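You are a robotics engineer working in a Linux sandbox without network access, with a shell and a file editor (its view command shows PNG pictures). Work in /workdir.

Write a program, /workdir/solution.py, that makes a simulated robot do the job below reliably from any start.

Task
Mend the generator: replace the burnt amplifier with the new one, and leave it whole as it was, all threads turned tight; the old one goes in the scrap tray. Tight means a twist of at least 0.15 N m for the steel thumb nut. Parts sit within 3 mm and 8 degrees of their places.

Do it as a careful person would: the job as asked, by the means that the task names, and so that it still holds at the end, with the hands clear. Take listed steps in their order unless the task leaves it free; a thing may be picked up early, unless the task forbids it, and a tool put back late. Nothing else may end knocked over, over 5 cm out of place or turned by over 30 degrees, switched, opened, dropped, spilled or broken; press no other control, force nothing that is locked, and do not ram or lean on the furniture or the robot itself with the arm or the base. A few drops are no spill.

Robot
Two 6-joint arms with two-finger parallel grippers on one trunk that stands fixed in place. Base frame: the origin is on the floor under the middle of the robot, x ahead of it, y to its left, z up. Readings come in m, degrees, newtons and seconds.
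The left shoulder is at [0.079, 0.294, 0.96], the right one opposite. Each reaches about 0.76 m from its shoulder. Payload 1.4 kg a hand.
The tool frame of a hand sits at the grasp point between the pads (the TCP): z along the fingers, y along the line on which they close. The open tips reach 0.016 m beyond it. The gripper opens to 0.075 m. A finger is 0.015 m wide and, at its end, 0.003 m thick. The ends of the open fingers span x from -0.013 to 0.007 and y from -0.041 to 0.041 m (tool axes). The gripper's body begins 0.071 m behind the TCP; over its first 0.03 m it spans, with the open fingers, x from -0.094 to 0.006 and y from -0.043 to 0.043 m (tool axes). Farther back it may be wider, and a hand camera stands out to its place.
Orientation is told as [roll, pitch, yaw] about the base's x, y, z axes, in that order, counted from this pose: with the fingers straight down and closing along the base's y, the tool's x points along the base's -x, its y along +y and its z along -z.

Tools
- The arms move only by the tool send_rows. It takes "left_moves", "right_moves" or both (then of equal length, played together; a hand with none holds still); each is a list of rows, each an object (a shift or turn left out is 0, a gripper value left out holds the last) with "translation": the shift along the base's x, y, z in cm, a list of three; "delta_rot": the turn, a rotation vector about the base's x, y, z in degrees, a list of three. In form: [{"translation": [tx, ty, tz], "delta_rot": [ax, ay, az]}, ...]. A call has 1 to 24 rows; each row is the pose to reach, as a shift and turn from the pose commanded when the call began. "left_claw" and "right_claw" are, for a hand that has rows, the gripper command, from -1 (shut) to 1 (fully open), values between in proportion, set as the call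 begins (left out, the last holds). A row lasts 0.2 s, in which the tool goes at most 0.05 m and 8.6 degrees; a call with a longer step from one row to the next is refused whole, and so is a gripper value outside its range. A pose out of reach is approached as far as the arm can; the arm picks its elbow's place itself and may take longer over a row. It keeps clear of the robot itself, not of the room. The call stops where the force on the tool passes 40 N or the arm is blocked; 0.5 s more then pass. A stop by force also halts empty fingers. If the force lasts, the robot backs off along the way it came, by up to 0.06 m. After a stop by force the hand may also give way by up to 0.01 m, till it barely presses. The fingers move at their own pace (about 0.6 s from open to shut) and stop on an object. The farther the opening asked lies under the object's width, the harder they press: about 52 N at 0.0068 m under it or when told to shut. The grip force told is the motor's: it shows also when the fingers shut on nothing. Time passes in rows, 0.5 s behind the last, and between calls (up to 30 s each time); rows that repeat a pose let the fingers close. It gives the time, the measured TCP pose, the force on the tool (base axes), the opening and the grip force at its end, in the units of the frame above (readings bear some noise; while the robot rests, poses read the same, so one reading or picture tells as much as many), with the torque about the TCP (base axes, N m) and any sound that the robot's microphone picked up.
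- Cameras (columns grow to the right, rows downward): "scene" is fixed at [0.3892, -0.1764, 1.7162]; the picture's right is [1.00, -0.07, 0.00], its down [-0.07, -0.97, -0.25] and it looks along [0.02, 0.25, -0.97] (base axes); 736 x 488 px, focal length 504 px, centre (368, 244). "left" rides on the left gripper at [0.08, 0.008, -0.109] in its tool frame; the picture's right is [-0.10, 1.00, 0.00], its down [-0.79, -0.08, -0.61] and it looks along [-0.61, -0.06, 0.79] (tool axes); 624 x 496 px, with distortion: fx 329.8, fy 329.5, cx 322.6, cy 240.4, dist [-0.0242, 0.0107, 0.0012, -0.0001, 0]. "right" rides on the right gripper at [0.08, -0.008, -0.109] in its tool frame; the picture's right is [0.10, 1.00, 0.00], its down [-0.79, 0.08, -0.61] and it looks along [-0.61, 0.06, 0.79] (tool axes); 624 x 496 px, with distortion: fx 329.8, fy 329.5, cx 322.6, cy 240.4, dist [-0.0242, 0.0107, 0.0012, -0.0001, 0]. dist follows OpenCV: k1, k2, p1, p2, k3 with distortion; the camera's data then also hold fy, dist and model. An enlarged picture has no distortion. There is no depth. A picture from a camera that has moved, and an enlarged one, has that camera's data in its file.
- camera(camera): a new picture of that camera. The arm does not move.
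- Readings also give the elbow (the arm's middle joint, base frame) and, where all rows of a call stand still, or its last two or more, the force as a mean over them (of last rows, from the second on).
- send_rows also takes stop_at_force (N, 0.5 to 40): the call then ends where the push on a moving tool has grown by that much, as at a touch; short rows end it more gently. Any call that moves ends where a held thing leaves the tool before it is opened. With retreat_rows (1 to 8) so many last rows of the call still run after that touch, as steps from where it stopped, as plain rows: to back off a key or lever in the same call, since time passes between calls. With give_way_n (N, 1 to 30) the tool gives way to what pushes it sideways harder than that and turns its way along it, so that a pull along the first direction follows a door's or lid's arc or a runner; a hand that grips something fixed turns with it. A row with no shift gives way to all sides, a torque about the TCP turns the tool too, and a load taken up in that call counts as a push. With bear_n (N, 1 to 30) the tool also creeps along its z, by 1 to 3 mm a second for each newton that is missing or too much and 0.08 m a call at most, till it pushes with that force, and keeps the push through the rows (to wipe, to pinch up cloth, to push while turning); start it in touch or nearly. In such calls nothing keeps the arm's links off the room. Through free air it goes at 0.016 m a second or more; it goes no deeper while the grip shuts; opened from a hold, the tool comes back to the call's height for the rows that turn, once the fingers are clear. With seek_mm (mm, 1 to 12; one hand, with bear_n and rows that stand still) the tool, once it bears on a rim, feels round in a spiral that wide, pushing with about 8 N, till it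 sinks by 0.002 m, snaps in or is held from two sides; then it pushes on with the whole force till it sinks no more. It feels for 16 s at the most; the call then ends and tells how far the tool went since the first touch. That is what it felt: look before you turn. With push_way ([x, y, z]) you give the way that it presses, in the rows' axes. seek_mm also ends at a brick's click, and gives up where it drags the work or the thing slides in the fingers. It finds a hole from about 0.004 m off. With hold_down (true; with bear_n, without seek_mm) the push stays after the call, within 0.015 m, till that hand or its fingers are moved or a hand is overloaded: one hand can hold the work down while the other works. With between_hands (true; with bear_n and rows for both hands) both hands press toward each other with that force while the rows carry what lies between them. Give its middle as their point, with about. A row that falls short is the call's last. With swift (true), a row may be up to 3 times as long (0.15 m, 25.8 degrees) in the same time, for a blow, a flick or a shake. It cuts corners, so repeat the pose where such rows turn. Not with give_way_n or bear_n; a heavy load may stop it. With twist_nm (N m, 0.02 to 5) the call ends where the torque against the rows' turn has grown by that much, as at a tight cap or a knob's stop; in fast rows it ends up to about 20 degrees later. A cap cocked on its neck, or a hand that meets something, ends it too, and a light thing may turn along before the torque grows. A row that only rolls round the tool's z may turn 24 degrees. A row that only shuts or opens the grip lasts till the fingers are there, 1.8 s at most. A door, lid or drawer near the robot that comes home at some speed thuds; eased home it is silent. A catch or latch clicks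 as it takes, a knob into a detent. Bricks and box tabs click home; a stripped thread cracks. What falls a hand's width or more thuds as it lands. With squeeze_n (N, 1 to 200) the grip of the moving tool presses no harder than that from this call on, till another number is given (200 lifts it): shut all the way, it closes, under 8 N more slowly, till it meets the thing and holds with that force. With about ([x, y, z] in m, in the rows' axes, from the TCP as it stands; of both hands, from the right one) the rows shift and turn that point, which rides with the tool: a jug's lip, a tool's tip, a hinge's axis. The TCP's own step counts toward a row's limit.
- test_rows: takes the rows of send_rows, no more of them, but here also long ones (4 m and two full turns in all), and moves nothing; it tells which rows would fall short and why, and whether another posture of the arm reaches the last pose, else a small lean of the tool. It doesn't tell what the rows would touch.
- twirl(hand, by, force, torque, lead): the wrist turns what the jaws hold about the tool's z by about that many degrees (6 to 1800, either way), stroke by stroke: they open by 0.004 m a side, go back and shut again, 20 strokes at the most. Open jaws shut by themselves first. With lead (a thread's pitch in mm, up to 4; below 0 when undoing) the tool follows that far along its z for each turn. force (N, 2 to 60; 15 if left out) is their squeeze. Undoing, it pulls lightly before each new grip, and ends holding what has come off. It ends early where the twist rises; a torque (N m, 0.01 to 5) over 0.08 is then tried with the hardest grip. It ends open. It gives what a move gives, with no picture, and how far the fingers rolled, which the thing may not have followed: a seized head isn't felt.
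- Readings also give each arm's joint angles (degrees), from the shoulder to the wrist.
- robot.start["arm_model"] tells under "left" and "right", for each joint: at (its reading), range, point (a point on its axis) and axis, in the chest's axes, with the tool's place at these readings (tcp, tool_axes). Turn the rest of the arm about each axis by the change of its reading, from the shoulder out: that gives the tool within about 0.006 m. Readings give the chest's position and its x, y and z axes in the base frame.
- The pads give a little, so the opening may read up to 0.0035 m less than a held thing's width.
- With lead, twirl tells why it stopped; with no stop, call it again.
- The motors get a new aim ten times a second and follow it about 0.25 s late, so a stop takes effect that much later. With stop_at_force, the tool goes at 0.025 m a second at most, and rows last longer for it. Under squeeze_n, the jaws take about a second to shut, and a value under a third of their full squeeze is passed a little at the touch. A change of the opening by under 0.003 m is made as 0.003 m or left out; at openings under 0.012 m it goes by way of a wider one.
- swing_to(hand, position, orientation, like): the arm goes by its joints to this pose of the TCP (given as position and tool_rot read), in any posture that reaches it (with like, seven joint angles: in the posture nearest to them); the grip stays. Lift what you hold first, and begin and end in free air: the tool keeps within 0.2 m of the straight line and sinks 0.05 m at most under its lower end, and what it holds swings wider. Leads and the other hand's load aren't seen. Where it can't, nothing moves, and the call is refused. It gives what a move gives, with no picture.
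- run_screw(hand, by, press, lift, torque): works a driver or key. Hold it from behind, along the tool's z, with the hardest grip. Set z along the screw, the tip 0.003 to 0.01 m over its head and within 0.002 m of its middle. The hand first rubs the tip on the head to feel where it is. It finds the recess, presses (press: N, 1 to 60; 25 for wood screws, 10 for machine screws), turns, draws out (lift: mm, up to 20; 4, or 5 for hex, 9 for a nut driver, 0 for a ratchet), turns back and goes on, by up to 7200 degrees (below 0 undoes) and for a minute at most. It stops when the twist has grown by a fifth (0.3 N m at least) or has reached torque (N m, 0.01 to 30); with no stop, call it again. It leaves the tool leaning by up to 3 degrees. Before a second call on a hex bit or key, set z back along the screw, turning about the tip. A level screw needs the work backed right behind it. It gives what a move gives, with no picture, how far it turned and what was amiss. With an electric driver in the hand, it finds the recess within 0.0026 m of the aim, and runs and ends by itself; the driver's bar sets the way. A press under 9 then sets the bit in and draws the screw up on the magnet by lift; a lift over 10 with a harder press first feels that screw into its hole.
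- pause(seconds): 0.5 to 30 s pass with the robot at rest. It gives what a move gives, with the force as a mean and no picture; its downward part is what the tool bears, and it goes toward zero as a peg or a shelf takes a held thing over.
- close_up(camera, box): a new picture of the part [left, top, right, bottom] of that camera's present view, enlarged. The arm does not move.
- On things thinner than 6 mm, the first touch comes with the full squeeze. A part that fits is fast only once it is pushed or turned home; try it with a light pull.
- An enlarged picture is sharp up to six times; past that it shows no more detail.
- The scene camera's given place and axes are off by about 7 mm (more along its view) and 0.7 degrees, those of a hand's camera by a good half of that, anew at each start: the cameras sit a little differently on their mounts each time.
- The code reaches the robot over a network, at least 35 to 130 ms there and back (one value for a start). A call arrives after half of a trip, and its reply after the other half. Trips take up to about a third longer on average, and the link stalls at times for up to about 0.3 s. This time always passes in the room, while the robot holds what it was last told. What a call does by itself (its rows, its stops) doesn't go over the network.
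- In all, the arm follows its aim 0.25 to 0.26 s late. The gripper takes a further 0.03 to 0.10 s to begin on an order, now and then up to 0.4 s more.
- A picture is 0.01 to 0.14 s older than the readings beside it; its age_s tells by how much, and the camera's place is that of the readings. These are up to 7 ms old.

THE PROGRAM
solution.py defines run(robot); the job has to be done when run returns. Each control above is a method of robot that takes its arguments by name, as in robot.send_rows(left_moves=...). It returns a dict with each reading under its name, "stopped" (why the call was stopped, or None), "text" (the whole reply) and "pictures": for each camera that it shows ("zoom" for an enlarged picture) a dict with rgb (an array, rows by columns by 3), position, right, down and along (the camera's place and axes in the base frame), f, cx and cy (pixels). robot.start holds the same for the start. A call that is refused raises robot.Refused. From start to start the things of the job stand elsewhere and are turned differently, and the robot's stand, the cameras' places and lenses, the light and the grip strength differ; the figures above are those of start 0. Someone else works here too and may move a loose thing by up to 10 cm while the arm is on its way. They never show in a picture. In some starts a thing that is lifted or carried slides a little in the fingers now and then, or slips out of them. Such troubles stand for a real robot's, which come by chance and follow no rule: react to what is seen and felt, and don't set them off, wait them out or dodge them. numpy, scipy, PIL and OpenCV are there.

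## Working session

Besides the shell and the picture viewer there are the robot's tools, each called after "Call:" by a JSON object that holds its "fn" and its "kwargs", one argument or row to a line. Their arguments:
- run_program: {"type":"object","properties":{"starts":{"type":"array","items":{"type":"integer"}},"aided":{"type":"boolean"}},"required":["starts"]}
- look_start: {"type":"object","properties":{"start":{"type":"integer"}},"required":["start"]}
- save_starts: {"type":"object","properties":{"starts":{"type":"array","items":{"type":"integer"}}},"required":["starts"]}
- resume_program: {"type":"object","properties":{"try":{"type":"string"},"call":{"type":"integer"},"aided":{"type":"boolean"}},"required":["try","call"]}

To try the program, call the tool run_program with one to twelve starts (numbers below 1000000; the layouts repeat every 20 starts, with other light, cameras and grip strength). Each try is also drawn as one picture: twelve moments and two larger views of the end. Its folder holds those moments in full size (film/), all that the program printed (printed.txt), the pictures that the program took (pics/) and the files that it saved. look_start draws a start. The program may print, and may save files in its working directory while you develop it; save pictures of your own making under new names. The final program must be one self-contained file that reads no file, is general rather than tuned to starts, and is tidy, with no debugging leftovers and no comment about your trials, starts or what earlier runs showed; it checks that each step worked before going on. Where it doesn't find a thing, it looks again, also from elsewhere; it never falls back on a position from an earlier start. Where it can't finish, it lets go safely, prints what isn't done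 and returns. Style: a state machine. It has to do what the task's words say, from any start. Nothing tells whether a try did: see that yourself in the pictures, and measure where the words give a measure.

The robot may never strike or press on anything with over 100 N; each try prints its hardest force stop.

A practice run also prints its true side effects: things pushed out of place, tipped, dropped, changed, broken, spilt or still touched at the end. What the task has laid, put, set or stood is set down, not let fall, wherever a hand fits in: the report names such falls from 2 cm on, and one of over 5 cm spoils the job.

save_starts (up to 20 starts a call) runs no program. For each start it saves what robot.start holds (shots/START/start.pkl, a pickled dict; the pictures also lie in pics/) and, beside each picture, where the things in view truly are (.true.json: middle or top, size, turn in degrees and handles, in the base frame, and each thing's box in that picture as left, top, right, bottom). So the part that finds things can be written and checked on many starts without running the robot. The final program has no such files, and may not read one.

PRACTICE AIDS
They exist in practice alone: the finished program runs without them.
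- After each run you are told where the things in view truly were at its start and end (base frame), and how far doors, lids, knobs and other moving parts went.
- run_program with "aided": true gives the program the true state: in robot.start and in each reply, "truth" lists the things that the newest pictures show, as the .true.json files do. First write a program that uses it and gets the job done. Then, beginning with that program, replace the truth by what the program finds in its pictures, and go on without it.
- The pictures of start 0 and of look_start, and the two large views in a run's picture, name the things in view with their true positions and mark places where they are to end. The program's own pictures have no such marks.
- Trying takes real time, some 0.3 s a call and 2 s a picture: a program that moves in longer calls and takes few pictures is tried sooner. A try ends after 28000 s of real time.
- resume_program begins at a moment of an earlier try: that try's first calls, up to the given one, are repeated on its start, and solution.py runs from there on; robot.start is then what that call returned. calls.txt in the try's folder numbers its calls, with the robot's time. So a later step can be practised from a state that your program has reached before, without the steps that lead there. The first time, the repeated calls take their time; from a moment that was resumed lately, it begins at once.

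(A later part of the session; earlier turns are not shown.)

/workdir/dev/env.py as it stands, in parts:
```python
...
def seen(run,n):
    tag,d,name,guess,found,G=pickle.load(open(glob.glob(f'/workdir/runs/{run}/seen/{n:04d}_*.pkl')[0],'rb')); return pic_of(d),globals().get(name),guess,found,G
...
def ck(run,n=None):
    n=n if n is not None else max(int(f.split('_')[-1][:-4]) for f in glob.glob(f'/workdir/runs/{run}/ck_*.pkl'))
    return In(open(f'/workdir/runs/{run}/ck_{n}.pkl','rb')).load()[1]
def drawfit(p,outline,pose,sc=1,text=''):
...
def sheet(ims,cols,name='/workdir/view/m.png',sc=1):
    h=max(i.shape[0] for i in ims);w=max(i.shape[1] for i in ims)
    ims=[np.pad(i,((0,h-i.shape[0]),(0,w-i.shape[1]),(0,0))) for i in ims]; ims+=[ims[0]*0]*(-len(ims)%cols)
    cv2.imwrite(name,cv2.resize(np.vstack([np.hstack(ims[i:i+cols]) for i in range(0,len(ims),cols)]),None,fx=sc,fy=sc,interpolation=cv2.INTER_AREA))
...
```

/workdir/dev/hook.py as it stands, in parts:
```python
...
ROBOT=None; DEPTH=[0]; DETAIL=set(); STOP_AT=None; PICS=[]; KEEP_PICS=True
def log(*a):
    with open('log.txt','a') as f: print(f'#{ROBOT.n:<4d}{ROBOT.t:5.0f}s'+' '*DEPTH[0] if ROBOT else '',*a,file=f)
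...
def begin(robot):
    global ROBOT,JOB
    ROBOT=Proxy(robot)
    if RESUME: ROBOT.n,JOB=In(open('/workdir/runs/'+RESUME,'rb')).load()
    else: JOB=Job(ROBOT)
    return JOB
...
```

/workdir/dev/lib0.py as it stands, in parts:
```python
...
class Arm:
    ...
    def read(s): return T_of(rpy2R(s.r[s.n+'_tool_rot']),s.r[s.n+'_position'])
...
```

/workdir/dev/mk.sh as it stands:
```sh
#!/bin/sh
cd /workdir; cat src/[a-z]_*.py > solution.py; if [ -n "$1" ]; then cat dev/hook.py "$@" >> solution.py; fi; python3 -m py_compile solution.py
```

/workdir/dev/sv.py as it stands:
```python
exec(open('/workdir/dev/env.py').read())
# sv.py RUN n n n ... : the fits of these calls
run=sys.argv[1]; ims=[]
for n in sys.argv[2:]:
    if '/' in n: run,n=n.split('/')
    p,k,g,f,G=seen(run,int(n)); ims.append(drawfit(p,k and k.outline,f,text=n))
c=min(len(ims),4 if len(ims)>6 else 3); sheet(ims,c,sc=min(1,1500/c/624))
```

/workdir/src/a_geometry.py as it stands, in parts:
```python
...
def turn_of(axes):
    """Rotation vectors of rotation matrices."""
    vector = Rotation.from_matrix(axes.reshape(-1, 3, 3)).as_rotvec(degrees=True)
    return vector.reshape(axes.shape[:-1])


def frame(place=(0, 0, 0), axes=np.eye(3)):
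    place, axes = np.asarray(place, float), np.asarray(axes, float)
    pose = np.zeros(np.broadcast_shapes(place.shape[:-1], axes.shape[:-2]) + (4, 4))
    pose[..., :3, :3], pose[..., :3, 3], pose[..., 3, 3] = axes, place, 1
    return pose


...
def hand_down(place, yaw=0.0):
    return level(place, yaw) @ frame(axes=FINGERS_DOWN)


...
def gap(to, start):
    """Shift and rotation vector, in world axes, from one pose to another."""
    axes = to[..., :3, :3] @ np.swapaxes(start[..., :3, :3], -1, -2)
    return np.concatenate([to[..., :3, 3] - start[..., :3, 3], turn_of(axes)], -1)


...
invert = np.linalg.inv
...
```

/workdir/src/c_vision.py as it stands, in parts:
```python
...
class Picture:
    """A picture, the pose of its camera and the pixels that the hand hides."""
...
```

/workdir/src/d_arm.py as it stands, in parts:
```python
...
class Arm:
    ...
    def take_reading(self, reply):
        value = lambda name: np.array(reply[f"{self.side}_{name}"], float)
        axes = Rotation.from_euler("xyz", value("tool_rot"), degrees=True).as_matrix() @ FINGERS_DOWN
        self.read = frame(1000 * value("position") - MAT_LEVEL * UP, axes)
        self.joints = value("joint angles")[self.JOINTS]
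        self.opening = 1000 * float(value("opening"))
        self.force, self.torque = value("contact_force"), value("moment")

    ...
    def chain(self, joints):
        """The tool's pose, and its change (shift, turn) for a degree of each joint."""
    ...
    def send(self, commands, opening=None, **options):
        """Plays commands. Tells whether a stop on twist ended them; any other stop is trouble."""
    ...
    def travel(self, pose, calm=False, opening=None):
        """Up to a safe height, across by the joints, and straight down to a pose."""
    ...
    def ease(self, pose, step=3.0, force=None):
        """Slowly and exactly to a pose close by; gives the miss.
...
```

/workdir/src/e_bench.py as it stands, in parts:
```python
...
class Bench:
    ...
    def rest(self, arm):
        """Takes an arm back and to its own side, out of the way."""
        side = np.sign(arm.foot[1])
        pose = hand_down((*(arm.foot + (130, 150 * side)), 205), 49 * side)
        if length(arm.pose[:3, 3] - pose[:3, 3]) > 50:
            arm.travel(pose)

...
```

```bash
cd /workdir && echo == 41; head -30 runs/029_start41/log.txt | cut -c1-220; echo == 50; head -50 runs/029_start50/log.txt | cut -c1-220
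```

```text
== 41
#0       0s ===== SURVEY
#0       0s find generator
#2       0s  measure: generator True m=0.84 s=1.00 G[ 0.  -0.   0.  -0.1 -0.   0. ] d[-5.  11.1 -7.1]
#15     22s PRINT Trouble in 'find the things': the right camera gets no clear view of the generator.
#15     22s ===== SURVEY
#23     34s sight r surprise [  3.5 -21.1 -10.4   0.6  -2.4   0.1] 
#27     39s PRINT Trouble in 'find the things': the right camera gets no clear view of the generator.
#27     39s ===== SURVEY
#31     44s sight r surprise [ 7.1  5.   0.5 -6.2  5.1 -0.4] 
#33     48s sight r surprise [ 4.7  4.4  1.9 -1.4  3.8  0.6] 
#37     58s sight l surprise [-2.2  2.5  1.  -0.7 -4.1 -2.1] 
#39     61s sight l surprise [-0.4 -1.2  0.2  0.2 -0.1 -0.3] 
#41     65s sight l surprise [-0.4  0.2 -0.1  0.2 -0.1  0.4] 
#44     70s measure: scrap tray True m=1.00 s=0.49 G[163.3  74.3   0.6   0.1  -0.   75.4] d[ 7.6 10.8  0.6]
#45     70s measure: new amplifier False m=0.45 s=1.00 G[-122.7   50.    -1.3    0.3   -0.1   29.7] d[-4.2  1.5 -1.3]
#46     70s measure: new amplifier False m=0.33 s=1.00 G[-112.3   42.9    0.3   -0.1    0.2   29.7] d[-0.5  2.6  0.3]
#47     70s measure: new amplifier False m=0.18 s=1.00 G[-145.4   35.8    0.4    0.1    0.    30. ] d[-0.2  1.8  0.4]
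#48     70s measure: new amplifier False m=0.14 s=1.00 G[-90.   70.8  -4.3  -0.2  -1.3  28.2] d[ 2.   3.  -4.3]
#53     82s measure: new amplifier False m=0.12 s=1.00 G[ 86.8 250.1   4.8   1.3  -1.3 107. ] d[-2.6  1.2  4.8]
#54     82s measure: new amplifier False m=0.47 s=0.24 G[-117.    51.6    0.4    0.1   -0.4   29.7] d[-2.  -1.6  0.4]
#55     82s measure: new amplifier False m=0.06 s=0.86 G[-89.7  65.7   0.4   0.   -0.   25.9] d[-2.9  0.6  0.4]
#58     88s measure: new amplifier True m=0.82 s=1.00 G[-119.5   52.7   -0.7    0.2    0.5   29.9] d[-1.5  1.1 -0.7]
#60     91s ===== DRAW_NEAR
#60     91s ===== PULL_KNOBS
#60     91s take pitch knob
#60     91s  taking: left yaw45 lean0
#60     91s  taking: left yaw45 lean0
#66    104s  shut_on: hand[-30.3 -28.9  59.5] y45 l0 F[-0.2 -0.1 -0.1] Mz0.03 op20.7 part[ 0.3 -0.4  0.4] tilt[-0.1 -0. ] y-0.3
#66    104s  pull_out L
#67    107s   !! heard: pop
== 50
#0       0s ===== SURVEY
#0       0s find generator
#2       0s  measure: generator False m=0.13 s=1.00 G[709.9  79.5  -0.7   2.3   1.4 -46.2] d[-1.6  1.5 -0.7]
#3       0s  measure: generator False m=0.07 s=1.00 G[651.3 149.4  -2.4   0.8   0.2 147.1] d[ 2.8  4.9 -2.4]
#4       0s  measure: generator False m=0.13 s=1.00 G[651.4 235.2   3.6   0.7  -2.6  42. ] d[ 2.9 -3.8  3.6]
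#5       0s  measure: generator False m=0.14 s=1.00 G[ 554.2 -113.7    6.5   -2.5   -1.9  136.7] d[ 0.2 -2.7  6.5]
#9       9s  measure: generator False m=0.48 s=0.62 G[399.2  -7.5   7.9  -2.    2.7 -45.1] d[-7.8  9.   7.9]
#10      9s  measure: generator False m=0.11 s=1.00 G[ 337.4  -29.2    2.7   -0.3    5.7 -147.9] d[-3.1  8.3  2.7]
#11      9s  measure: generator False m=0.30 s=0.38 G[432.6 -37.1  23.4  -5.4   3.3 135.4] d[-9.4 17.9 23.4]
#12      9s  measure: generator False m=0.07 s=0.88 G[320.7  50.5   7.    2.8  -6.6 118.6] d[-2.3  7.5  7. ]
#15     14s  measure: generator False m=0.42 s=1.00 G[413.1  17.5  11.9   0.3   2.1 -44.4] d[-7.9  9.5 11.9]
#16     14s  measure: generator False m=0.17 s=0.63 G[441.2 -51.    4.9  -0.6   2.1  63.6] d[-4.3 -3.   4.9]
#17     14s  measure: generator False m=0.25 s=1.00 G[376.6  55.1  10.6   0.9  -1.  -45.5] d[-9.4  5.1 10.6]
#18     14s  measure: generator False m=0.12 s=0.95 G[327.9  67.9   6.4   9.5  -3.2 154.5] d[ -9.1 -10.1   6.4]
#21     20s  measure: generator False m=0.13 s=1.00 G[710.5  79.7  -1.5   2.4   1.4 -46.2] d[-1.   1.7 -1.5]
#22     20s  measure: generator False m=0.13 s=1.00 G[171.4 436.6   1.5   0.1  -1.   45.5] d[ 2.4 -1.9  1.5]
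#23     20s  measure: generator False m=0.12 s=1.00 G[647.2 142.4  -0.8  -0.3   0.1 137.3] d[-1.3 -5.6 -0.8]
#24     20s  measure: generator False m=0.08 s=1.00 G[152.  382.5  -2.3  -1.4  -0.7 -46.7] d[ 0.5 -3.5 -2.3]
#27     27s  measure: generator False m=0.64 s=0.36 G[409.8  21.6  -1.7  -6.5   4.8 -44.9] d[-7.7 -3.9 -1.7]
#28     27s  measure: generator False m=0.16 s=0.81 G[327.4 -30.3  14.5   1.1   0.5  43.6] d[ -2.6 -17.3  14.5]
#29     27s  measure: generator False m=0.08 s=0.61 G[ 609.6 -119.9    3.7    0.    -1.2  143.5] d[-7.4 -1.9  3.7]
#30     27s  measure: generator False m=0.07 s=0.71 G[ 513.2 -146.6   -7.4    0.3   -1.5  -93.4] d[11.7 -0.6 -7.4]
#33     33s  measure: generator False m=0.45 s=0.53 G[425.9   9.8  -4.1  -3.1  -0.2 -47.4] d[ 4.9  5.3 -4.1]
#34     33s  measure: generator False m=0.41 s=0.57 G[465.2 -13.7 -12.   -1.2   2.  -43.7] d[  5.7  20.3 -12. ]
#35     33s  measure: generator False m=0.17 s=0.70 G[ 395.3  -90.5   -0.9    3.7    3.1 -135.3] d[12.8 -7.5 -0.9]
#38     38s  measure: generator False m=0.12 s=1.00 G[711.4  80.   -2.8   2.6   1.5 -46. ] d[-0.1  2.  -2.8]
#39     38s  measure: generator False m=0.11 s=1.00 G[171.  436.6   1.3   0.8  -0.2  44.5] d[ 2.  -1.9  1.3]
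#40     38s  measure: generator False m=0.10 s=1.00 G[646.6 141.6  -0.1  -0.1   1.8 138.1] d[-1.9 -6.4 -0.1]
#41     38s  measure: generator False m=0.04 s=1.00 G[148.7 386.7   0.1   0.3  -0.  -42.2] d[-2.8  0.7  0.1]
#41     38s PRINT Trouble in 'find the things': the generator is nowhere to be seen.
#41     38s ===== SURVEY
#41     38s find generator
#43     38s  measure: generator False m=0.22 s=1.00 G[710.3  81.6   0.2   4.9   2.9 -43.2] d[-1.2  3.6  0.2]
#44     38s  measure: generator False m=0.11 s=1.00 G[173.3 437.6  -1.1  -0.8  -1.   45.4] d[ 4.3 -0.9 -1.1]
#45     38s  measure: generator False m=0.13 s=1.00 G[646.6 142.3   0.3  -0.1  -0.1 137.4] d[-1.9 -5.7  0.3]
#46     38s  measure: generator False m=0.10 s=1.00 G[153.9 381.8  -1.1  -0.9  -0.5 -45.3] d[ 2.4 -4.2 -1.1]
#49     48s  measure: generator False m=0.47 s=0.60 G[399.7  -8.6   7.3  -2.2   2.6 -45.1] d[-7.3  7.9  7.3]
#50     48s  measure: generator False m=0.12 s=0.67 G[419.3 -58.9  11.3   1.8   6.1  69.4] d[-15.7   3.1  11.3]
#51     48s  measure: generator False m=0.11 s=1.00 G[ 339.6  -31.2    3.1    0.8    3.2 -149.1] d[-0.9  6.3  3.1]
#52     48s  measure: generator False m=0.20 s=0.97 G[ 372.8 -101.3   -9.3   -3.9   -1.4  -45.1] d[ 11.3 -14.8  -9.3]
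#55     53s  measure: generator False m=0.41 s=1.00 G[413.2  17.6  12.9   0.2   2.  -44.3] d[-11.3  13.1  12.9]
#56     53s  measure: generator False m=0.23 s=0.68 G[439.  -35.6   3.8   1.1  -6.8  55. ] d[-10.   12.4   3.8]
#57     53s  measure: generator False m=0.26 s=1.00 G[376.9  54.9  10.9   0.8  -0.3 -45.8] d[-9.1  4.9 10.9]
#58     53s  measure: generator False m=0.14 s=1.00 G[326.2  85.8  19.   11.9   0.2 145.3] d[-10.8  11.3  19. ]
#61     59s  measure: generator False m=0.11 s=1.00 G[711.5  79.9  -2.9   2.4   1.4 -46.1] d[-0.   1.9 -2.9]
#62     59s  measure: generator False m=0.09 s=1.00 G[173.  437.6  -0.8  -1.1  -0.1  46.8] d[ 4.  -0.9 -0.8]
#63     59s  measure: generator False m=0.10 s=1.00 G[646.6 141.6  -0.3  -0.1   1.8 138.1] d[-1.9 -6.4 -0.3]
#64     59s  measure: generator False m=0.08 s=1.00 G[157.4 378.9   0.7   0.2   0.3 -42.7] d[ 5.9 -3.6  0.7]
#67     66s  measure: generator False m=0.73 s=0.29 G[412.9  22.3   3.6  -2.1   2.1 -46.1] d[-4.6 -3.2  3.6]
#68     66s  measure: generator False m=0.18 s=0.68 G[ 638.1 -106.1   -9.8   -0.1   -7.3  136.6] d[21.1 11.9 -9.8]
```

```bash
cd /workdir && python3 dev/sv.py 029_start50 2 9 15 27 33 67; ls runs/029_start50/pics | head -40; grep -n "generator\|calibr" runs/029_start50/log.txt | sed -n 78,125p | cut -c1-150 | tail -12
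```

```text
000_left.json
000_left.png
000_right.json
000_right.png
000_scene.json
000_scene.png
001_scene.json
001_scene.png
002_zoom.json
002_zoom.png
003_zoom.json
003_zoom.png
004_zoom.json
004_zoom.png
005_zoom.json
005_zoom.png
009_left.json
009_left.png
010_zoom.json
010_zoom.png
011_zoom.json
011_zoom.png
012_zoom.json
012_zoom.png
013_zoom.json
013_zoom.png
016_left.json
016_left.png
017_zoom.json
017_zoom.png
018_zoom.json
018_zoom.png
019_zoom.json
019_zoom.png
020_zoom.json
020_zoom.png
023_scene.json
023_scene.png
024_zoom.json
024_zoom.png
87:#119   116s  measure: generator False m=0.10 s=1.00 G[171.  437.4   1.3  -0.3  -0.1  44. ] d[ 2.  -1.1  1.3]
88:#120   116s  measure: generator False m=0.13 s=1.00 G[646.7 142.3   0.1  -0.2  -0.  137.3] d[-1.8 -5.7  0.1]
89:#121   116s  measure: generator False m=0.09 s=1.00 G[152.2 382.4  -2.3  -1.3  -0.7 -46.7] d[ 0.7 -3.6 -2.3]
90:#121   116s PRINT Trouble in 'find the things': the generator is nowhere to be seen.
92:#121   116s find generator
93:#123   116s  measure: generator False m=0.14 s=1.00 G[710.4  79.7  -1.4   2.4   1.5 -46.2] d[-1.1  1.7 -1.4]
94:#124   116s  measure: generator False m=0.11 s=1.00 G[172.3 437.1   0.8   0.2  -0.7  45.3] d[ 3.3 -1.4  0.8]
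95:#125   116s  measure: generator False m=0.09 s=1.00 G[650.1 148.2   1.8   0.2   0.3 147. ] d[1.6 3.7 1.8]
96:#126   116s  measure: generator False m=0.08 s=1.00 G[151.9 383.1  -3.1  -1.4  -0.6 -46.8] d[ 0.4 -2.9 -3.1]
97:#129   125s  measure: generator True m=0.86 s=0.61 G[ 0.   0.   0.  -2.4 -3.5  0.1] d[-5.9  7.5 12.6]
109:#156   171s shift_generator G[  3 -50   0]y-0l0 10
408:#704  1191s PRINT Not done: plug in the new amplifier; put the cover on; turn the nuts on tight; push the knobs on; put the generator back in its 
```

View /workdir/view/m.png

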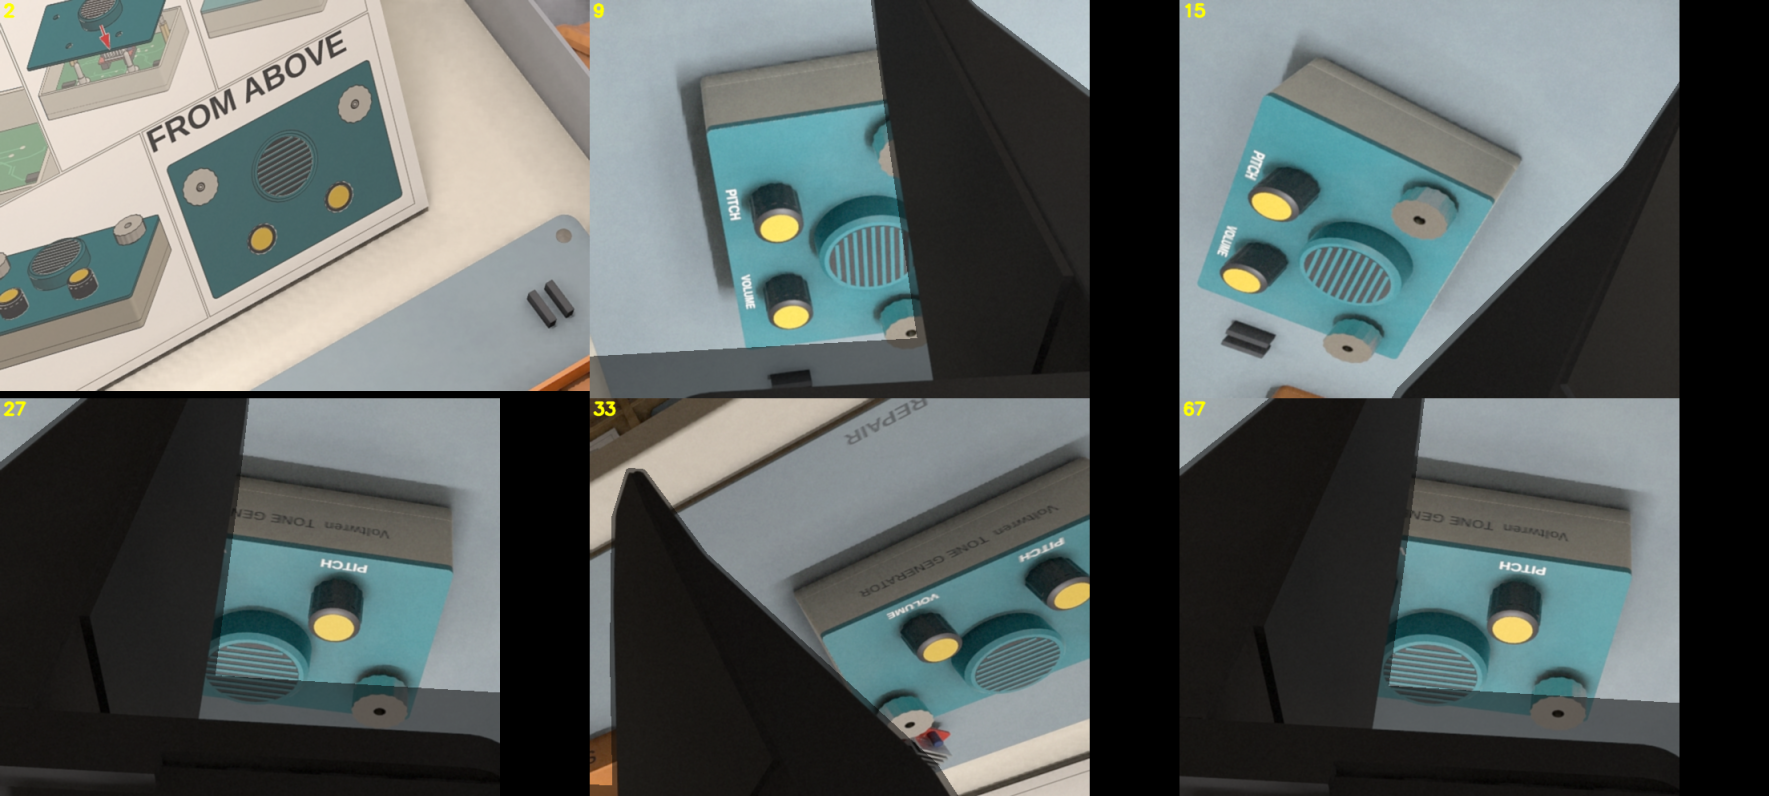

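```bash
cd /workdir && cat > /tmp/a.py <<'E'
exec(open('/workdir/dev/env.py').read())
ims=[cv2.imread(f'/workdir/runs/029_start50/pics/{n}_scene.png') for n in ('001','023')]
for run,n in (('029_start50',15),('029_start51',357),('029_start51',361),('029_start51',386)):
    p,k,g,f,G=seen(run,n)
    if k is None:
        J=ck(run,0); ims.append(drawfit(p,J.bench.generator.outline,f,text=str(n)))
    else: ims.append(drawfit(p,k.outline,f,text=str(n)))
sheet(ims,3,sc=.75)
E
python3 /tmp/a.py
```

```text
(no output)
```

View /workdir/view/m.png

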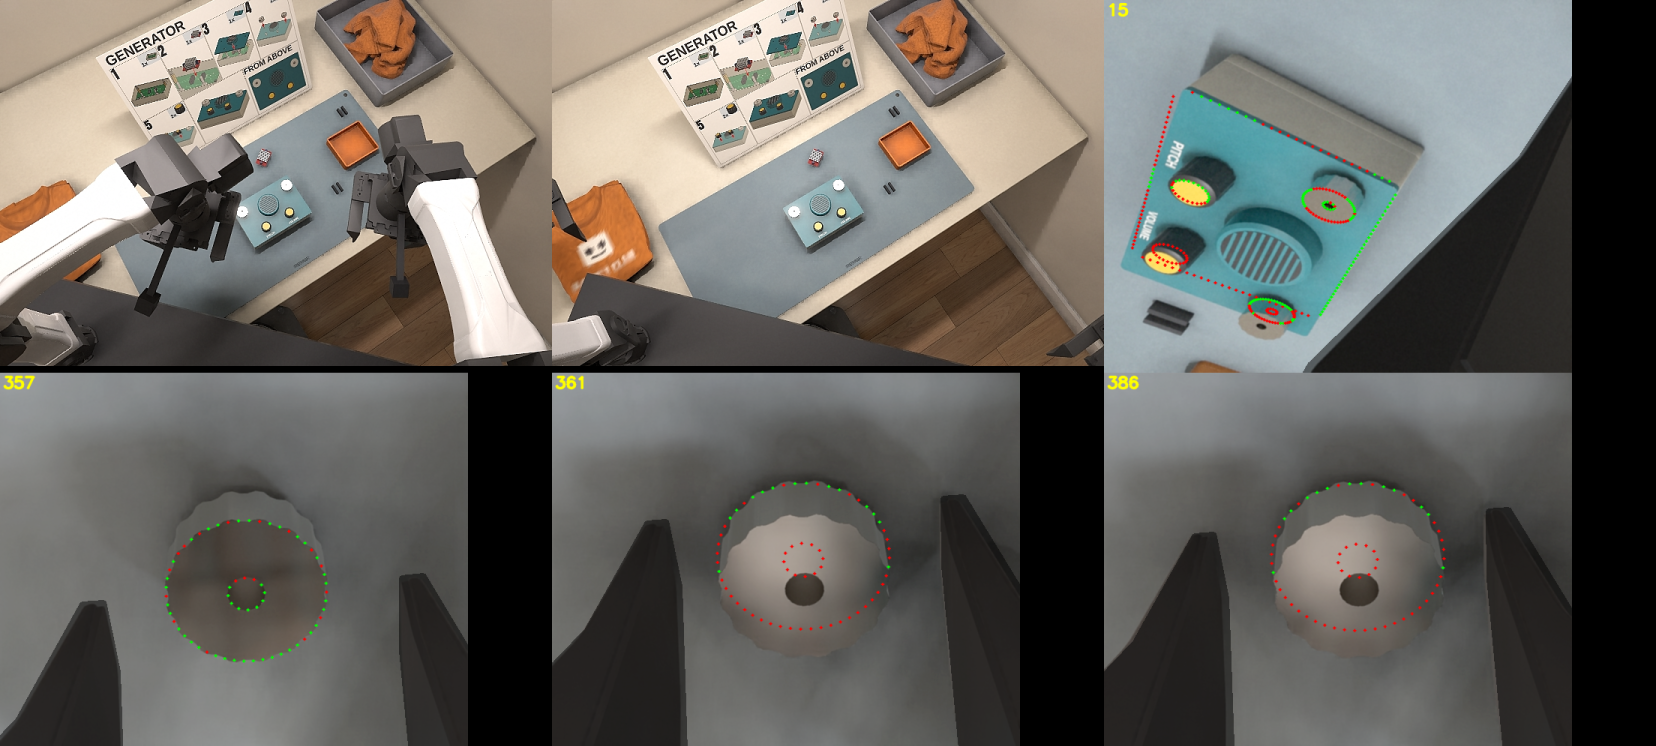

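```bash
cd /workdir && cat > dev/z3.py <<'E'
np.set_printoptions(precision=2)
def run(robot):
    J=begin(robot); b=J.bench; b.rest(b.arms[0]); a=b.arms[1]
    def both(tag):
        r1=a.read.copy(); keys=list(ROBOT.last['pictures']); j=a.joints.copy()
        P=Picture(ROBOT.camera(camera='right')['pictures']['right']).pose
        P2=Picture(ROBOT.camera(camera='right')['pictures']['right']).pose
        m1=invert(r1)@P; k=a.chain(j)[0]
        log(tag,keys,'mount',m1[:3,3],turn_of(m1[:3,:3]),'again',gap(P2,P)[:3],'fk',(invert(k)@P)[:3,3])
    log('start',a.nominal_mount[:3,3],turn_of(a.nominal_mount[:3,:3]),a.limits)
    for yaw in (45,135):
        T=hand_down((330,60,120),yaw); a.travel(T,True); both('travel')
        for k in range(5):
            a.ease(frame((k%2,k%3,-2*k))@T); both('ease')
        a.send([a.command]*3); both('still')
        a.take_reading(ROBOT.pause(seconds=1)); both('pause')
E
dev/mk.sh dev/z3.py
```

```text
(no output)
```

Call:
{"fn": "run_program", "kwargs": {
  "starts": [42]
}}

```text
start 42: the program ran to its end; ended at 49 s after 49 calls; force stops 0; side effects: none; picture: runs/031_start42/film.png
truly, at the start (base frame, m): generator cover middle [0.336, 0.088, 0.79], turned -45.0 degrees; amplifier middle [0.431, -0.111, 0.756], turned 12.0 degrees; steel thumb nut middle [0.315, 0.149, 0.792], turned -45.0 degrees; steel thumb nut middle [0.397, 0.067, 0.792], turned -45.0 degrees; ribbed knob middle [0.295, 0.09, 0.794], turned -45.0 degrees; ribbed knob middle [0.337, 0.047, 0.794], turned -45.0 degrees; scrap tray top [0.488, 0.024, 0.75], turned 19.0 degrees; generator leaflet middle [0.487, 0.379, 0.873], turned -43.0 degrees; generator case middle [0.336, 0.088, 0.771], turned -45.0 degrees;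 repair work board middle [0.35, 0.103, 0.747], turned -45.0 degrees; scrap tray middle [0.488, 0.024, 0.758], turned -161.0 degrees; folded club t-shirt middle [0.161, 0.567, 0.771], turned -44.0 degrees; folded club t-shirt middle [0.164, 0.576, 0.75], turned -46.0 degrees
truly, at the end (base frame, m): generator cover middle [0.336, 0.088, 0.79], turned -45.0 degrees; amplifier middle [0.431, -0.111, 0.756], turned 12.0 degrees; steel thumb nut middle [0.315, 0.149, 0.792], turned -45.0 degrees; steel thumb nut middle [0.397, 0.067, 0.792], turned -45.0 degrees; ribbed knob middle [0.295, 0.09, 0.794], turned -45.0 degrees; ribbed knob middle [0.337, 0.047, 0.794], turned -45.0 degrees; scrap tray top [0.488, 0.024, 0.75], turned 19.0 degrees; generator case middle [0.336, 0.088, 0.771], turned -45.0 degrees; repair work board middle [0.35, 0.103, 0.747], turned -45.0 degrees; scrap tray middle [0.488, 0.024, 0.758], turned -161.0 degrees; folded club t-shirt middle [0.161, 0.567, 0.771], turned -44.0 degrees; folded club t-shirt middle [0.164, 0.576, 0.75], turned -46.0 degrees; generator leaflet middle [0.487, 0.379, 0.873], turned -43.0 degrees
```

```bash
cd /workdir && cat runs/031_start42/log.txt
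```

```text
#1       3s start [  80.22   -8.87 -108.44] [-30.51 -27.65  81.18] [[-148.  -88.    2.  -88.    2. -118.]
 [ 173.  118.  175.   88.  178.  118.]]
#4       7s travel [] mount [  80.57   -8.25 -108.71] [-30.54 -27.62  81.24] again [0. 0. 0.] fk [  80.73   -8.26 -109.1 ]
#5      10s ease: miss[1.4 1.8 3.9] sag[ 0.7   0.9   1.56  0.17 -0.11  0.04] F[-1.9 -2.5 -1.9]
#7      10s ease [] mount [  80.7    -8.53 -108.59] [-30.6  -27.62  81.21] again [ 0.3 -0.3  0. ] fk [  80.85   -8.56 -108.81]
#10     13s ease [] mount [  81.04   -8.46 -108.44] [-30.52 -27.62  81.18] again [ 0.  -0.1  0. ] fk [  81.15   -8.38 -108.45]
#13     16s ease [] mount [  80.46   -8.39 -108.37] [-30.56 -27.57  81.28] again [0. 0. 0.] fk [  80.72   -8.57 -108.14]
#16     18s ease [] mount [  80.7    -7.52 -108.69] [-30.63 -27.68  81.11] again [0. 0. 0.] fk [  80.88   -7.76 -108.53]
#19     21s ease [] mount [  80.71   -8.53 -108.7 ] [-30.59 -27.6   81.24] again [0. 0. 0.] fk [  80.95   -8.6  -108.36]
#22     23s still [] mount [  80.85   -8.39 -108.6 ] [-30.61 -27.62  81.24] again [0. 0. 0.] fk [  80.88   -8.53 -108.36]
#25     25s pause [] mount [  80.92   -8.46 -108.6 ] [-30.62 -27.64  81.23] again [0. 0. 0.] fk [  80.81   -8.6  -108.46]
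#28     30s travel [] mount [  79.9    -7.37 -108.43] [-30.74 -27.71  81.15] again [-0.1  0.  -0.1] fk [  80.26   -7.36 -107.79]
#31     33s ease [] mount [  79.91   -7.28 -108.94] [-30.69 -27.79  81.08] again [0.  0.1 0.1] fk [  80.11   -7.39 -109.07]
#34     36s ease [] mount [  80.5    -7.47 -108.59] [-30.64 -27.72  81.16] again [ 0.   0.  -0.1] fk [  80.79   -7.29 -108.91]
#37     39s ease [] mount [  80.86   -7.24 -108.73] [-30.71 -27.8   81.2 ] again [0. 0. 0.] fk [  80.73   -7.21 -108.39]
#40     42s ease [] mount [  80.77   -7.24 -108.77] [-30.61 -27.75  81.15] again [0. 0. 0.] fk [  81.25   -7.48 -108.82]
#43     45s ease [] mount [  80.28   -7.26 -108.63] [-30.69 -27.8   81.13] again [0. 0. 0.] fk [  80.64   -7.48 -108.82]
#46     46s still [] mount [  80.23   -7.26 -108.67] [-30.61 -27.72  81.14] again [0. 0. 0.] fk [  80.64   -7.48 -108.82]
#49     48s pause [] mount [  80.16   -7.19 -108.67] [-30.61 -27.72  81.15] again [0. 0. 0.] fk [  80.64   -7.48 -108.82]
```

```bash
cd /workdir && cat runs/029_start50/pics/016_left.json; echo; cat runs/029_start50/pics/017_zoom.json; echo; grep -c "" runs/029_start42/log.txt; awk '/insert new amp/{f=1} f' runs/029_start42/log.txt | head -50 | cut -c1-200
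```

```text
{"position": [0.1883, 0.3094, 1.0533], "right": [0.1091, 0.994, 0.003], "down": [0.7881, -0.0884, 0.6092], "along": [0.6059, -0.064, -0.793], "f": 329.8, "cx": 322.6, "cy": 240.4, "fy": 329.5, "dist": [-0.0242, 0.0107, 0.0012, -0.0001, 0], "model": "radial", "age_s": 0.072}
{"position": [0.1883, 0.3094, 1.0533], "right": [0.1091, 0.9941, 0.003], "down": [0.788, -0.0883, 0.6093], "along": [0.6059, -0.064, -0.793], "f": 852.6, "cx": 845.5, "cy": 171.9, "age_s": 0.073}
361
#197   449s  insert new amplifier
#197   449s   take new amplifier .
#197   449s    taking: right yaw-0 lean0
#198   455s    inspect R new amplifier
#201   459s     measure: new amplifier True m=0.92 s=1.00 G[207.5 -76.1  -0.8  -0.4   0.2  57.2] d[-2.   1.2 -0.8]
#201   459s    taking: right yaw-0 lean0
#203   464s    measure: new amplifier True m=0.95 s=1.00 G[207.9 -76.2  -1.7  -0.3  -0.2  56.8] d[ 0.3 -0.4 -0.9]
#205   468s    measure: new amplifier True m=0.95 s=1.00 G[207.9 -76.3  -1.8  -0.3  -0.3  56.8] d[-0.1 -0.1 -0.2]
#206   469s    shut_on: hand[207.3 -76.9  25.7] y57 l0 F[-0.8 -0.8 -0.1] Mz-0.03 op23.0
#208   477s   send: hand[ 2.2 14.2 53.1] y180 l0 F[-0.1 -1.4  0.2] Mz-0.02 op23.0 part[ 1.4 -2.  12.8] tilt[-0.2  0.4] y179.8
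#210   477s   regard: True m=0.96 s=0.89 grip[-0.6 -0.1 27.3] tilt[0.  0.6] moved[ 0.3 -0.1  0.2  0.4 -0.4 -0.2]
#211   480s   send: hand[ 0.9 15.8 46.9] y-180 l1 F[ 2.   3.2 -0.1] Mz0.03 op23.0 part[ 0.3 -0.4  6.9] tilt[0.1 0.3] y-179.9
#213   483s   send: hand[ 0.4 17.1 49.4] y-180 l1 F[0.4 0.5 0.3] Mz0.02 op23.0 part[-0.2  0.9  9.3] tilt[-0.1  0.1] y180.0
#215   485s   send: hand[ 0.8 16.6 45.4] y-180 l1 F[-1.7 -3.3  3.8] Mz-0.02 op23.0 part[0.3 0.1 5.3] tilt[-0.2  0.8] y179.9
#216   488s   send: hand[-0.1 16.3 45.5] y-180 l0 F[2.  3.9 7.3] Mz0.01 op23.0 part[-0.7  0.2  5.4] tilt[-0.  -0.1] y-180.0
#218   491s   send: hand[ 0.6 16.6 46.2] y-180 l1 F[ 0.6 -1.7  6.1] Mz-0.01 op23.0 part[0.1 0.4 6.2] tilt[-0.1  0.3] y179.8
#220   494s   send: hand[ 0.7 16.8 46.5] y-180 l1 F[1.5 3.9 6.7] Mz-0.02 op23.0 part[0.2 0.5 6.5] tilt[-0.2  0.6] y179.8
#222   497s   send: hand[ 1.  16.6 46.3] y180 l2 F[-3.8 -6.2  4.9] Mz0.01 op23.0 part[0.5 0.1 6.2] tilt[-0.2  0.9] y179.6
#224   501s   send: hand[ 1.5 17.  55.6] y-180 l0 F[ 2.3  4.2 -1. ] Mz0.03 op23.0 part[ 1.1  1.  15.5] tilt[-0.3 -0.3] y179.9
#226   501s   regard: True m=0.96 s=0.89 grip[-0.6 -0.1 27.3] tilt[-0.   0.5] moved[-0.  -0.1 -0.  -0.1  0.  -0. ]
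#227   504s   send: hand[ 0.8 15.  46.2] y-180 l1 F[-0.4 -0.5 -0.1] Mz0.01 op23.0 part[ 0.3 -1.4  6.1] tilt[-0.2  0.5] y180.0
#229   507s   send: hand[ 0.4 17.  47.8] y-180 l1 F[-0.2 -0.7 -0.7] Mz0.00 op23.0 part[-0.3  0.8  7.7] tilt[0.1 0.2] y-179.9
#231   509s   send: hand[ 0.8 16.4 45.6] y-180 l1 F[-0.5 -1.4  3.2] Mz0.03 op23.0 part[0.2 0.1 5.5] tilt[-0.   0.4] y-180.0
#232   512s   send: hand[ 0.6 16.  45.3] y-180 l0 F[-1.6 -1.7  4.6] Mz0.01 op22.9 part[-0.  -0.1  5.2] tilt[ 0.1 -0. ] y-180.0
#234   515s   send: hand[ 0.6 16.8 46.7] y-180 l1 F[-0.1  0.   4.7] Mz0.01 op22.9 part[0.2 0.6 6.6] tilt[-0.3  0.2] y179.8
#236   517s   send: hand[ 0.6 17.2 46.2] y-180 l1 F[-1.6 -0.8  5.7] Mz0.00 op22.9 part[0.2 1.  6.1] tilt[-0.4  0.3] y179.8
#238   520s   send: hand[ 0.9 17.3 46. ] y180 l1 F[-3.8 -4.6  4.4] Mz-0.03 op22.9 part[0.6 0.9 5.9] tilt[-0.7  0.5] y179.7
#240   524s   send: hand[ 0.9 17.7 58.8] y-180 l0 F[-1.2 -2.5 -0.4] Mz0.03 op22.9 part[ 0.4  1.8 18.7] tilt[-0.1 -0.4] y180.0
#242   524s   regard: True m=0.95 s=0.90 grip[-0.1 -0.2 27.2] tilt[-0.1  0.4] moved[ 0.4 -0.3  0.1 -0.1  0.1 -0. ]
#243   528s   send: hand[ 0.2 17.8 51.5] y-180 l0 F[ 0.9  0.1 -0.7] Mz-0.01 op22.9 part[ 0.1  2.  11.5] tilt[-0.  -0.5] y179.8
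#245   530s   send: hand[ 0.2 15.4 50.4] y-180 l0 F[-0.9 -1.4  0.3] Mz-0.04 op22.9 part[ 0.2 -0.7 10.4] tilt[-0.1  0.1] y179.8
#247   533s   send: hand[ 1.2 15.2 45.4] y-180 l1 F[-1.4 -0.5  5. ] Mz-0.01 op22.9 part[ 1.2 -1.   5.4] tilt[-0.2  0.5] y179.9
#248   536s   send: hand[ 0.7 14.5 45.2] y-180 l1 F[-1.8 -1.9  4.4] Mz-0.03 op22.9 part[ 0.7 -1.5  5.2] tilt[-0.1  0.2] y180.0
#250   538s   send: hand[-0.4 15.1 46.1] y-180 l1 F[2.3 3.4 7.1] Mz0.01 op22.9 part[-0.3 -1.   6.2] tilt[-0.3  0.4] y179.9
#252   541s   send: hand[-0.2 15.3 46.4] y-180 l1 F[1.5 3.1 8.2] Mz0.04 op22.9 part[-0.1 -1.1  6.4] tilt[-0.5  0.9] y179.9
#254   544s   send: hand[ 0.4 15.4 46.3] y-180 l2 F[2.3 1.6 8. ] Mz-0.04 op22.9 part[ 0.6 -1.2  6.4] tilt[-0.7  1.5] y179.9
#256   548s   send: hand[ 0.1 16.1 53.6] y-180 l0 F[0.7 2.4 0.3] Mz-0.01 op22.9 part[ 0.1  0.2 13.6] tilt[-0.2 -0.1] y179.9
#258   548s   regard: True m=0.96 s=0.89 grip[-0.6 -0.1 27.2] tilt[-0.   0.5] moved[-0.4  0.3 -0.1  0.1 -0.  -0. ]
#259   552s   send: hand[-0.2 17.6 50.6] y-180 l0 F[-3.  -3.  -0.2] Mz-0.03 op22.9 part[-0.8  1.6 10.6] tilt[-0.  -0.1] y-179.8
#261   554s   send: hand[ 0.1 18.1 48.2] y-180 l1 F[1.1 2.1 0.9] Mz0.02 op22.9 part[-0.5  2.   8.2] tilt[0.1 0.1] y-180.0
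#263   556s   send: hand[ 0.3 16.9 45. ] y-180 l1 F[-3.1 -2.8  2.7] Mz0.01 op22.9 part[-0.2  0.5  5. ] tilt[-0.2  0.5] y-180.0
#264   559s   send: hand[ 0.2 17.1 43.7] y-180 l0 F[0.4 0.2 4.3] Mz-0.03 op22.9 part[-0.5  1.1  3.7] tilt[ 0.2 -0.1] y-179.9
#266   562s   send: hand[ 0.3 18.1 44.6] y-180 l0 F[1.9 1.8 6.5] Mz-0.02 op22.9 part[-0.3  2.   4.6] tilt[-0.1  0. ] y180.0
#268   565s   send: hand[ 0.4 18.1 44.4] y-180 l1 F[1.9 2.7 6.9] Mz-0.05 op22.9 part[-0.1  1.8  4.4] tilt[-0.1  0.4] y-180.0
#270   567s   send: hand[ 0.3 18.  44.6] y-180 l1 F[1.2 2.9 7.3] Mz0.01 op22.9 part[-0.2  1.7  4.6] tilt[-0.2  0.4] y179.8
#272   572s   send: hand[ 1.3 15.8 55.1] y-180 l0 F[-1.  -0.7 -0.6] Mz0.02 op22.9 part[ 0.8 -0.3 15.1] tilt[-0.1  0. ] y180.0
#274   572s   regard: True m=0.96 s=0.89 grip[-0.6 -0.1 27.3] tilt[-0.   0.3] moved[-0.  -0.  -0.  -0.1  0.1  0.1]
#275   575s   send: hand[ 0.9 17.6 51.9] y-180 l0 F[ 0.2 -0.3  0. ] Mz0.00 op22.9 part[ 0.3  1.6 11.8] tilt[ 0.  -0.2] y179.9
#277   578s   send: hand[ 0.4 18.  50.4] y-180 l0 F[-0.7 -2.4  1.5] Mz0.04 op22.9 part[-0.3  2.  10.4] tilt[ 0.1 -0.2] y180.0
#279   580s   send: hand[ 0.7 17.1 45.4] y-180 l1 F[-0.6 -0.5  3.3] Mz0.02 op22.9 part[0.2 0.8 5.3] tilt[-0.1  0.4] y-180.0
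```

```bash
cd /workdir && grep -l "seek_mm" dev/*.py old/*/* 2>/dev/null; grep -l "seek" runs/*/calls.txt | head; cat dev/z1.py dev/z2.py | head -60; for s in 40 41 43 44 45 47 48 49 50 51; do echo "== $s"; awk '/insert new amp/{f=1} /FIT_COVER/{f=0} f' runs/029_start$s/log.txt | grep -c "regard"; done
```

```text
dev/x5.py
def run(robot):
    J=begin(robot); a=J.bench.arms[0]
    def show(tag):
        r=ROBOT.last
        log(tag,'| read',a.read[:3,3],'cmd',a.command[:3,3],'J',a.joints,'stopped',r['stopped'],'keys',[k for k in r if not k.startswith(('left','right','chest'))]); log('   TEXT',[l for l in r['text'].split('\n') if not l.startswith(('right_','left_','chest'))])
    def tryit(tag,f):
        try: f()
        except Trouble as e: log('trouble',e)
        show(tag)
    tryit('a',lambda:a.travel(hand_down((480,80,150),-28)))
    tryit('far',lambda:a.go(hand_down((640,0,150),-28)))
    tryit('hold',lambda:a.send([a.command]*2))
    tryit('back 30',lambda:a.send([frame((-30,0,0))@a.command]*3))
    a.command=a.read
    tryit('b',lambda:a.travel(hand_down((260,130,130),-20)))
    tryit('near',lambda:a.go(hand_down((197,130,90),-20)))
    tryit('near2',lambda:a.go(hand_down((197,130,45),-20),10))
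    tryit('hold',lambda:a.send([a.command]*2))
    tryit('near3',lambda:a.go(hand_down((160,160,70),-20),10))
    tryit('hold',lambda:a.send([a.command]*2))
import re
def run(robot):
    J=begin(robot); b=J.bench
    b.rest(b.arms[1]); b.rest(b.arms[0])
    first=[True]
    for a,ys in ((b.arms[0],(-50,40,130,220,320)),(b.arms[1],(-150,0,100,170))):
        a.travel(hand_down((330,0,130),a.bearing(np.array([330,0,0]))))
        def test(x,y,z,dy):
            p=np.array([x,y,z],float); T=hand_down(p,a.bearing(p)+dy); g=gap(T,a.command)
            r=robot.test_rows(**{a.side+'_moves':[dict(translation=list(g[:3]/10),delta_rot=list(g[3:]))]})
            if first[0]: log(r['text'],list(r)); first[0]=False
            return r['text'],T
        for y in ys:
            for dy in (-90,-45,0,45,90):
                lo,hi=100,340; why=''
                for _ in range(5):
                    x=(lo+hi)/2; t,T=test(x,y,19,dy)
                    if 'short' in t: lo=x; why=t
                    else: hi=x
                p=np.array([hi,y,19.]); T=hand_down(p,a.bearing(p)+dy); j,room=a.posture(T)
                log(a.side,y,dy,'minx',hi,'minpt',carry(T,hand_points(40))[:,0].min().round(),'d',length(p[:2]-a.foot).round(),j,room.round(),re.findall(r'\(([^;]*)',why)[:1])
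        b.rest(a)
    log(b.arms[0].limits)
== 40
29
== 41
4
== 43
9
== 44
20
== 45
5
== 47
27
== 48
4
== 49
28
== 50
22
== 51
1
```

```bash
cd /workdir && grep -n -B12 -A12 "seek_mm" dev/x5.py | cut -c1-220; grep -l "seek" runs/*/log.txt runs/*/printed.txt 2>/dev/null; head -3 runs/029_start42/calls.txt | cut -c1-300; ls runs/029_start42 runs/029_start40| tr '\n' ' '
```

```text
7-    goal=lambda:raised(B.seat_of(t)@frame(off),h)@invert(t.grip)
8-    for i in range(4):
9-        B.sight(L); e=goal()[:3,3]-L.pose[:3,3]
10-        if length(e[:2])<.4 and abs(e[2])<1.5: break
11-        L.ease(goal())
12-    log('  aligned',i,e)
13-def part(B,L,t,tag):
14-    log(f'{tag} #{L.robot.n}',gap(invert(B.seat_of(t))@L.pose@t.grip,np.eye(4)),'F',L.force,'op',L.opening)
15-
16-def dev_seek(B,L,t,entry,offs,bear):
17-    for off in offs:
18-        dev_align(B,L,t,entry+4,off); t0=L.robot.t
19:        try: L.send([L.command]*2,bear_n=bear,seek_mm=6)
20-        except Trouble as e: log(e)
21-        part(B,L,t,f'seek {off} {L.robot.t-t0:.0f}s'); L.command=moved(L.read,L.sag); L.send([L.command]*2); B.sight(L); part(B,L,t,'  after')
22-        L.ease(raised(B.seat_of(t),entry+7)@invert(t.grip),4,-2); part(B,L,t,'  up')
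23-        if (invert(B.seat_of(t))@L.pose@t.grip)[2,3]<entry: L.ease(raised(B.seat_of(t),entry+7)@invert(t.grip),4,-8); part(B,L,t,'  up')
24-        L.settle(raised(B.seat_of(t),entry+7)@invert(t.grip))
25-def dev_tap(B,L,t,entry,offs,stay=False):
26-    for k,off in enumerate(offs):
27-        S=L.chain(L.joints)[1][1]; dz=3; lead=turn(45*UP)@(S[:3]*dz/S[2])*(1,1,0)
28-        dev_align(B,L,t,entry+dz,np.add(off,lead)); part(B,L,t,f'tap {off}')
29-        c=L.command
30-        for a in ((.5,1,1.5,1.5),(2,2.5,2.5)):
31-            L.send([moved(c,S*x) for x in a]); part(B,L,t,'   on')
runs/016_start15/log.txt
1 0.1 s camera
2 0.9 s close_up
3 1.6 s close_up
runs/029_start40: calls.txt ck_0.pkl ck_123.pkl ck_176.pkl ck_187.pkl ck_225.pkl ck_351.pkl ck_356.pkl ck_39.pkl ck_457.pkl ck_462.pkl ck_51.pkl ck_565.pkl ck_570.pkl ck_681.pkl ck_73.pkl film film.png log.txt pics printed.txt seen solution.py  runs/029_start42: calls.txt ck_0.pkl ck_107.pkl ck_160.pkl ck_172.pkl ck_197.pkl ck_304.pkl ck_309.pkl ck_35.pkl ck_417.pkl ck_422.pkl ck_529.pkl ck_534.pkl ck_57.pkl ck_648.pkl film film.png log.txt pics printed.txt seen solution.py 
```

```bash
cd /workdir && for s in 41 45 48 51; do echo "== $s"; awk '/insert new amp/{f=1} /FIT_COVER/{f=0} f' runs/029_start$s/log.txt | grep "send\|!!\|offset" | tail -9 | sed 's/hand.*F\[/F[/' | cut -c1-160; done
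```

```text
== 41
#290   572s   send: F[-1.5  1.9  3.7] Mz0.01 op23.2 part[-0.4 -0.5  6.5] tilt[1.  0.3] y-0.2
#291   575s   send: F[ 1.7 -0.6  5.6] Mz-0.03 op23.2 part[0.1 0.1 4.9] tilt[0.1 0.2] y-0.1
#293   577s   send: F[-0.7  0.6  5.1] Mz0.02 op23.2 part[-0.2  0.4  5.3] tilt[0.1 0.2] y0.1
#295   580s   send: F[-0.5 -1.5  5.9] Mz0.01 op23.2 part[-0.4  1.2  4.7] tilt[0.  0.1] y0.2
#297   582s   send: F[ 0.5 -0.2  5.7] Mz0.03 op23.2 part[-0.   0.4  4.5] tilt[0.  0.3] y0.1
#299   586s   !! heard: snap
#299   586s   send: F[ 0.3 -0.9 17.5] Mz-0.03 op23.2 part[ 0.1  0.2 -0.6] tilt[0.3 0. ] y0.2
#300   590s   send: F[-2.8  0.8 -0.6] Mz-0.02 op23.2 part[-0.7  0.3  0.6] tilt[0.2 0. ] y0.3
#304   592s  offset_of: new amplifier [ 0.   0.6 -0.1 -0.3  0.5  0.1] m=0.99 s=1.00 true [([-1, 16, 23], 0, 0)]
== 45
#275   597s   send: F[3.2 4.5 4.3] Mz0.01 op23.0 part[0.3 1.3 8.6] tilt[-0.5 -0.3] y180.0
#278   600s   send: F[-3.1 -5.4  2.9] Mz0.05 op23.0 part[1.3 0.2 5.3] tilt[-0.4  0.1] y179.9
#280   603s   send: F[-2.9 -3.4  1.5] Mz0.00 op23.0 part[0.5 0.9 6.1] tilt[-0.1 -0.1] y-179.9
#282   605s   send: F[-1.4 -2.5  8.3] Mz-0.03 op23.0 part[-0.1  0.8  3.8] tilt[-0.2  0.3] y-179.8
#283   608s   send: F[1.6 4.5 9.1] Mz-0.08 op23.0 part[0.4 1.1 2.6] tilt[-0.2  0. ] y-179.8
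#285   613s   !! heard: snap
#285   613s   send: F[-0.6 -0.3 20.8] Mz-0.04 op23.0 part[-1.4 -0.3 -3.3] tilt[-0.   1.1] y-179.8
#286   617s   send: F[-2.5 -3.7  4.3] Mz-0.01 op23.0 part[-0.2  0.7  1.1] tilt[-0.3  0.8] y180.0
#290   619s  offset_of: new amplifier [ 0.1 -0.1 -0.3  0.4 -0.2 -0.1] m=0.99 s=1.00 true [([1, 16, 23], 180, 1)]
== 48
#295   616s   send: F[-2.8  0.   4.9] Mz0.01 op24.6 part[-0.3 -0.4  5.9] tilt[0.7 0.2] y0.1
#296   619s   send: F[-1.4  0.5  5.2] Mz-0.05 op24.6 part[ 0.4 -0.4  5. ] tilt[ 0.2 -0.2] y-0.0
#298   622s   send: F[-3.   0.2  5.5] Mz-0.02 op24.6 part[-0.4 -0.4  5. ] tilt[ 0.5 -0.3] y0.1
#300   624s   send: F[-1.9  1.6  4.8] Mz-0.03 op24.6 part[-0.1 -0.6  4.8] tilt[ 0.3 -0.6] y0.0
#302   627s   send: F[-1.9  2.2  4.9] Mz0.04 op24.6 part[-0.3 -0.6  4.1] tilt[ 0.5 -0.9] y-0.1
#304   631s   !! heard: snap
#304   631s   send: F[ 1.  -1.1 16.2] Mz0.00 op24.6 part[-1.2  0.9 -0.8] tilt[ 0.5 -0.2] y0.0
#305   634s   send: F[ 1.7 -1.   0.4] Mz0.01 op24.6 part[-1.   1.2  0.3] tilt[ 0.6 -0.3] y0.0
#309   637s  offset_of: new amplifier [-0.6  0.7  0.7  0.3  0.8 -0.2] m=1.00 s=1.00 true [([0, 16, 23], 180, 0)]
== 51
#238   539s   send: F[ 0.3  0.4 -0.7] Mz-0.02 op24.6 part[ 0.9 -0.   8.5] tilt[0.1 0. ] y-0.1
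#240   541s   send: F[0.6 0.7 3.6] Mz0.00 op24.6 part[-0.6 -0.7  5. ] tilt[1.1 0.4] y-0.2
#241   544s   send: F[-2.2  0.3  5.7] Mz-0.02 op24.6 part[-0.6 -0.   3.9] tilt[0.2 0.1] y-0.1
#243   546s   send: F[-0.5 -0.6  6. ] Mz0.05 op24.6 part[-0.4  0.1  4.7] tilt[0.2 0.1] y-0.1
#245   549s   send: F[-0.6 -0.6  5.8] Mz-0.01 op24.6 part[-0.4 -0.1  4.7] tilt[0.2 0. ] y-0.0
#247   553s   !! heard: snap
#247   553s   send: F[-0.4  0.9 17.2] Mz0.03 op24.6 part[-0.7 -0.5 -1.8] tilt[0.5 0.3] y0.1
#248   556s   send: F[-1.5  0.8  0.9] Mz0.03 op24.6 part[-0.9  0.6  0. ] tilt[ 0.4 -0. ] y0.2
#252   558s  offset_of: new amplifier [-0.7  0.6  0.7  0.5  0.8 -0. ] m=1.00 s=1.00 true [([0, 16, 23], 0, 0)]
```

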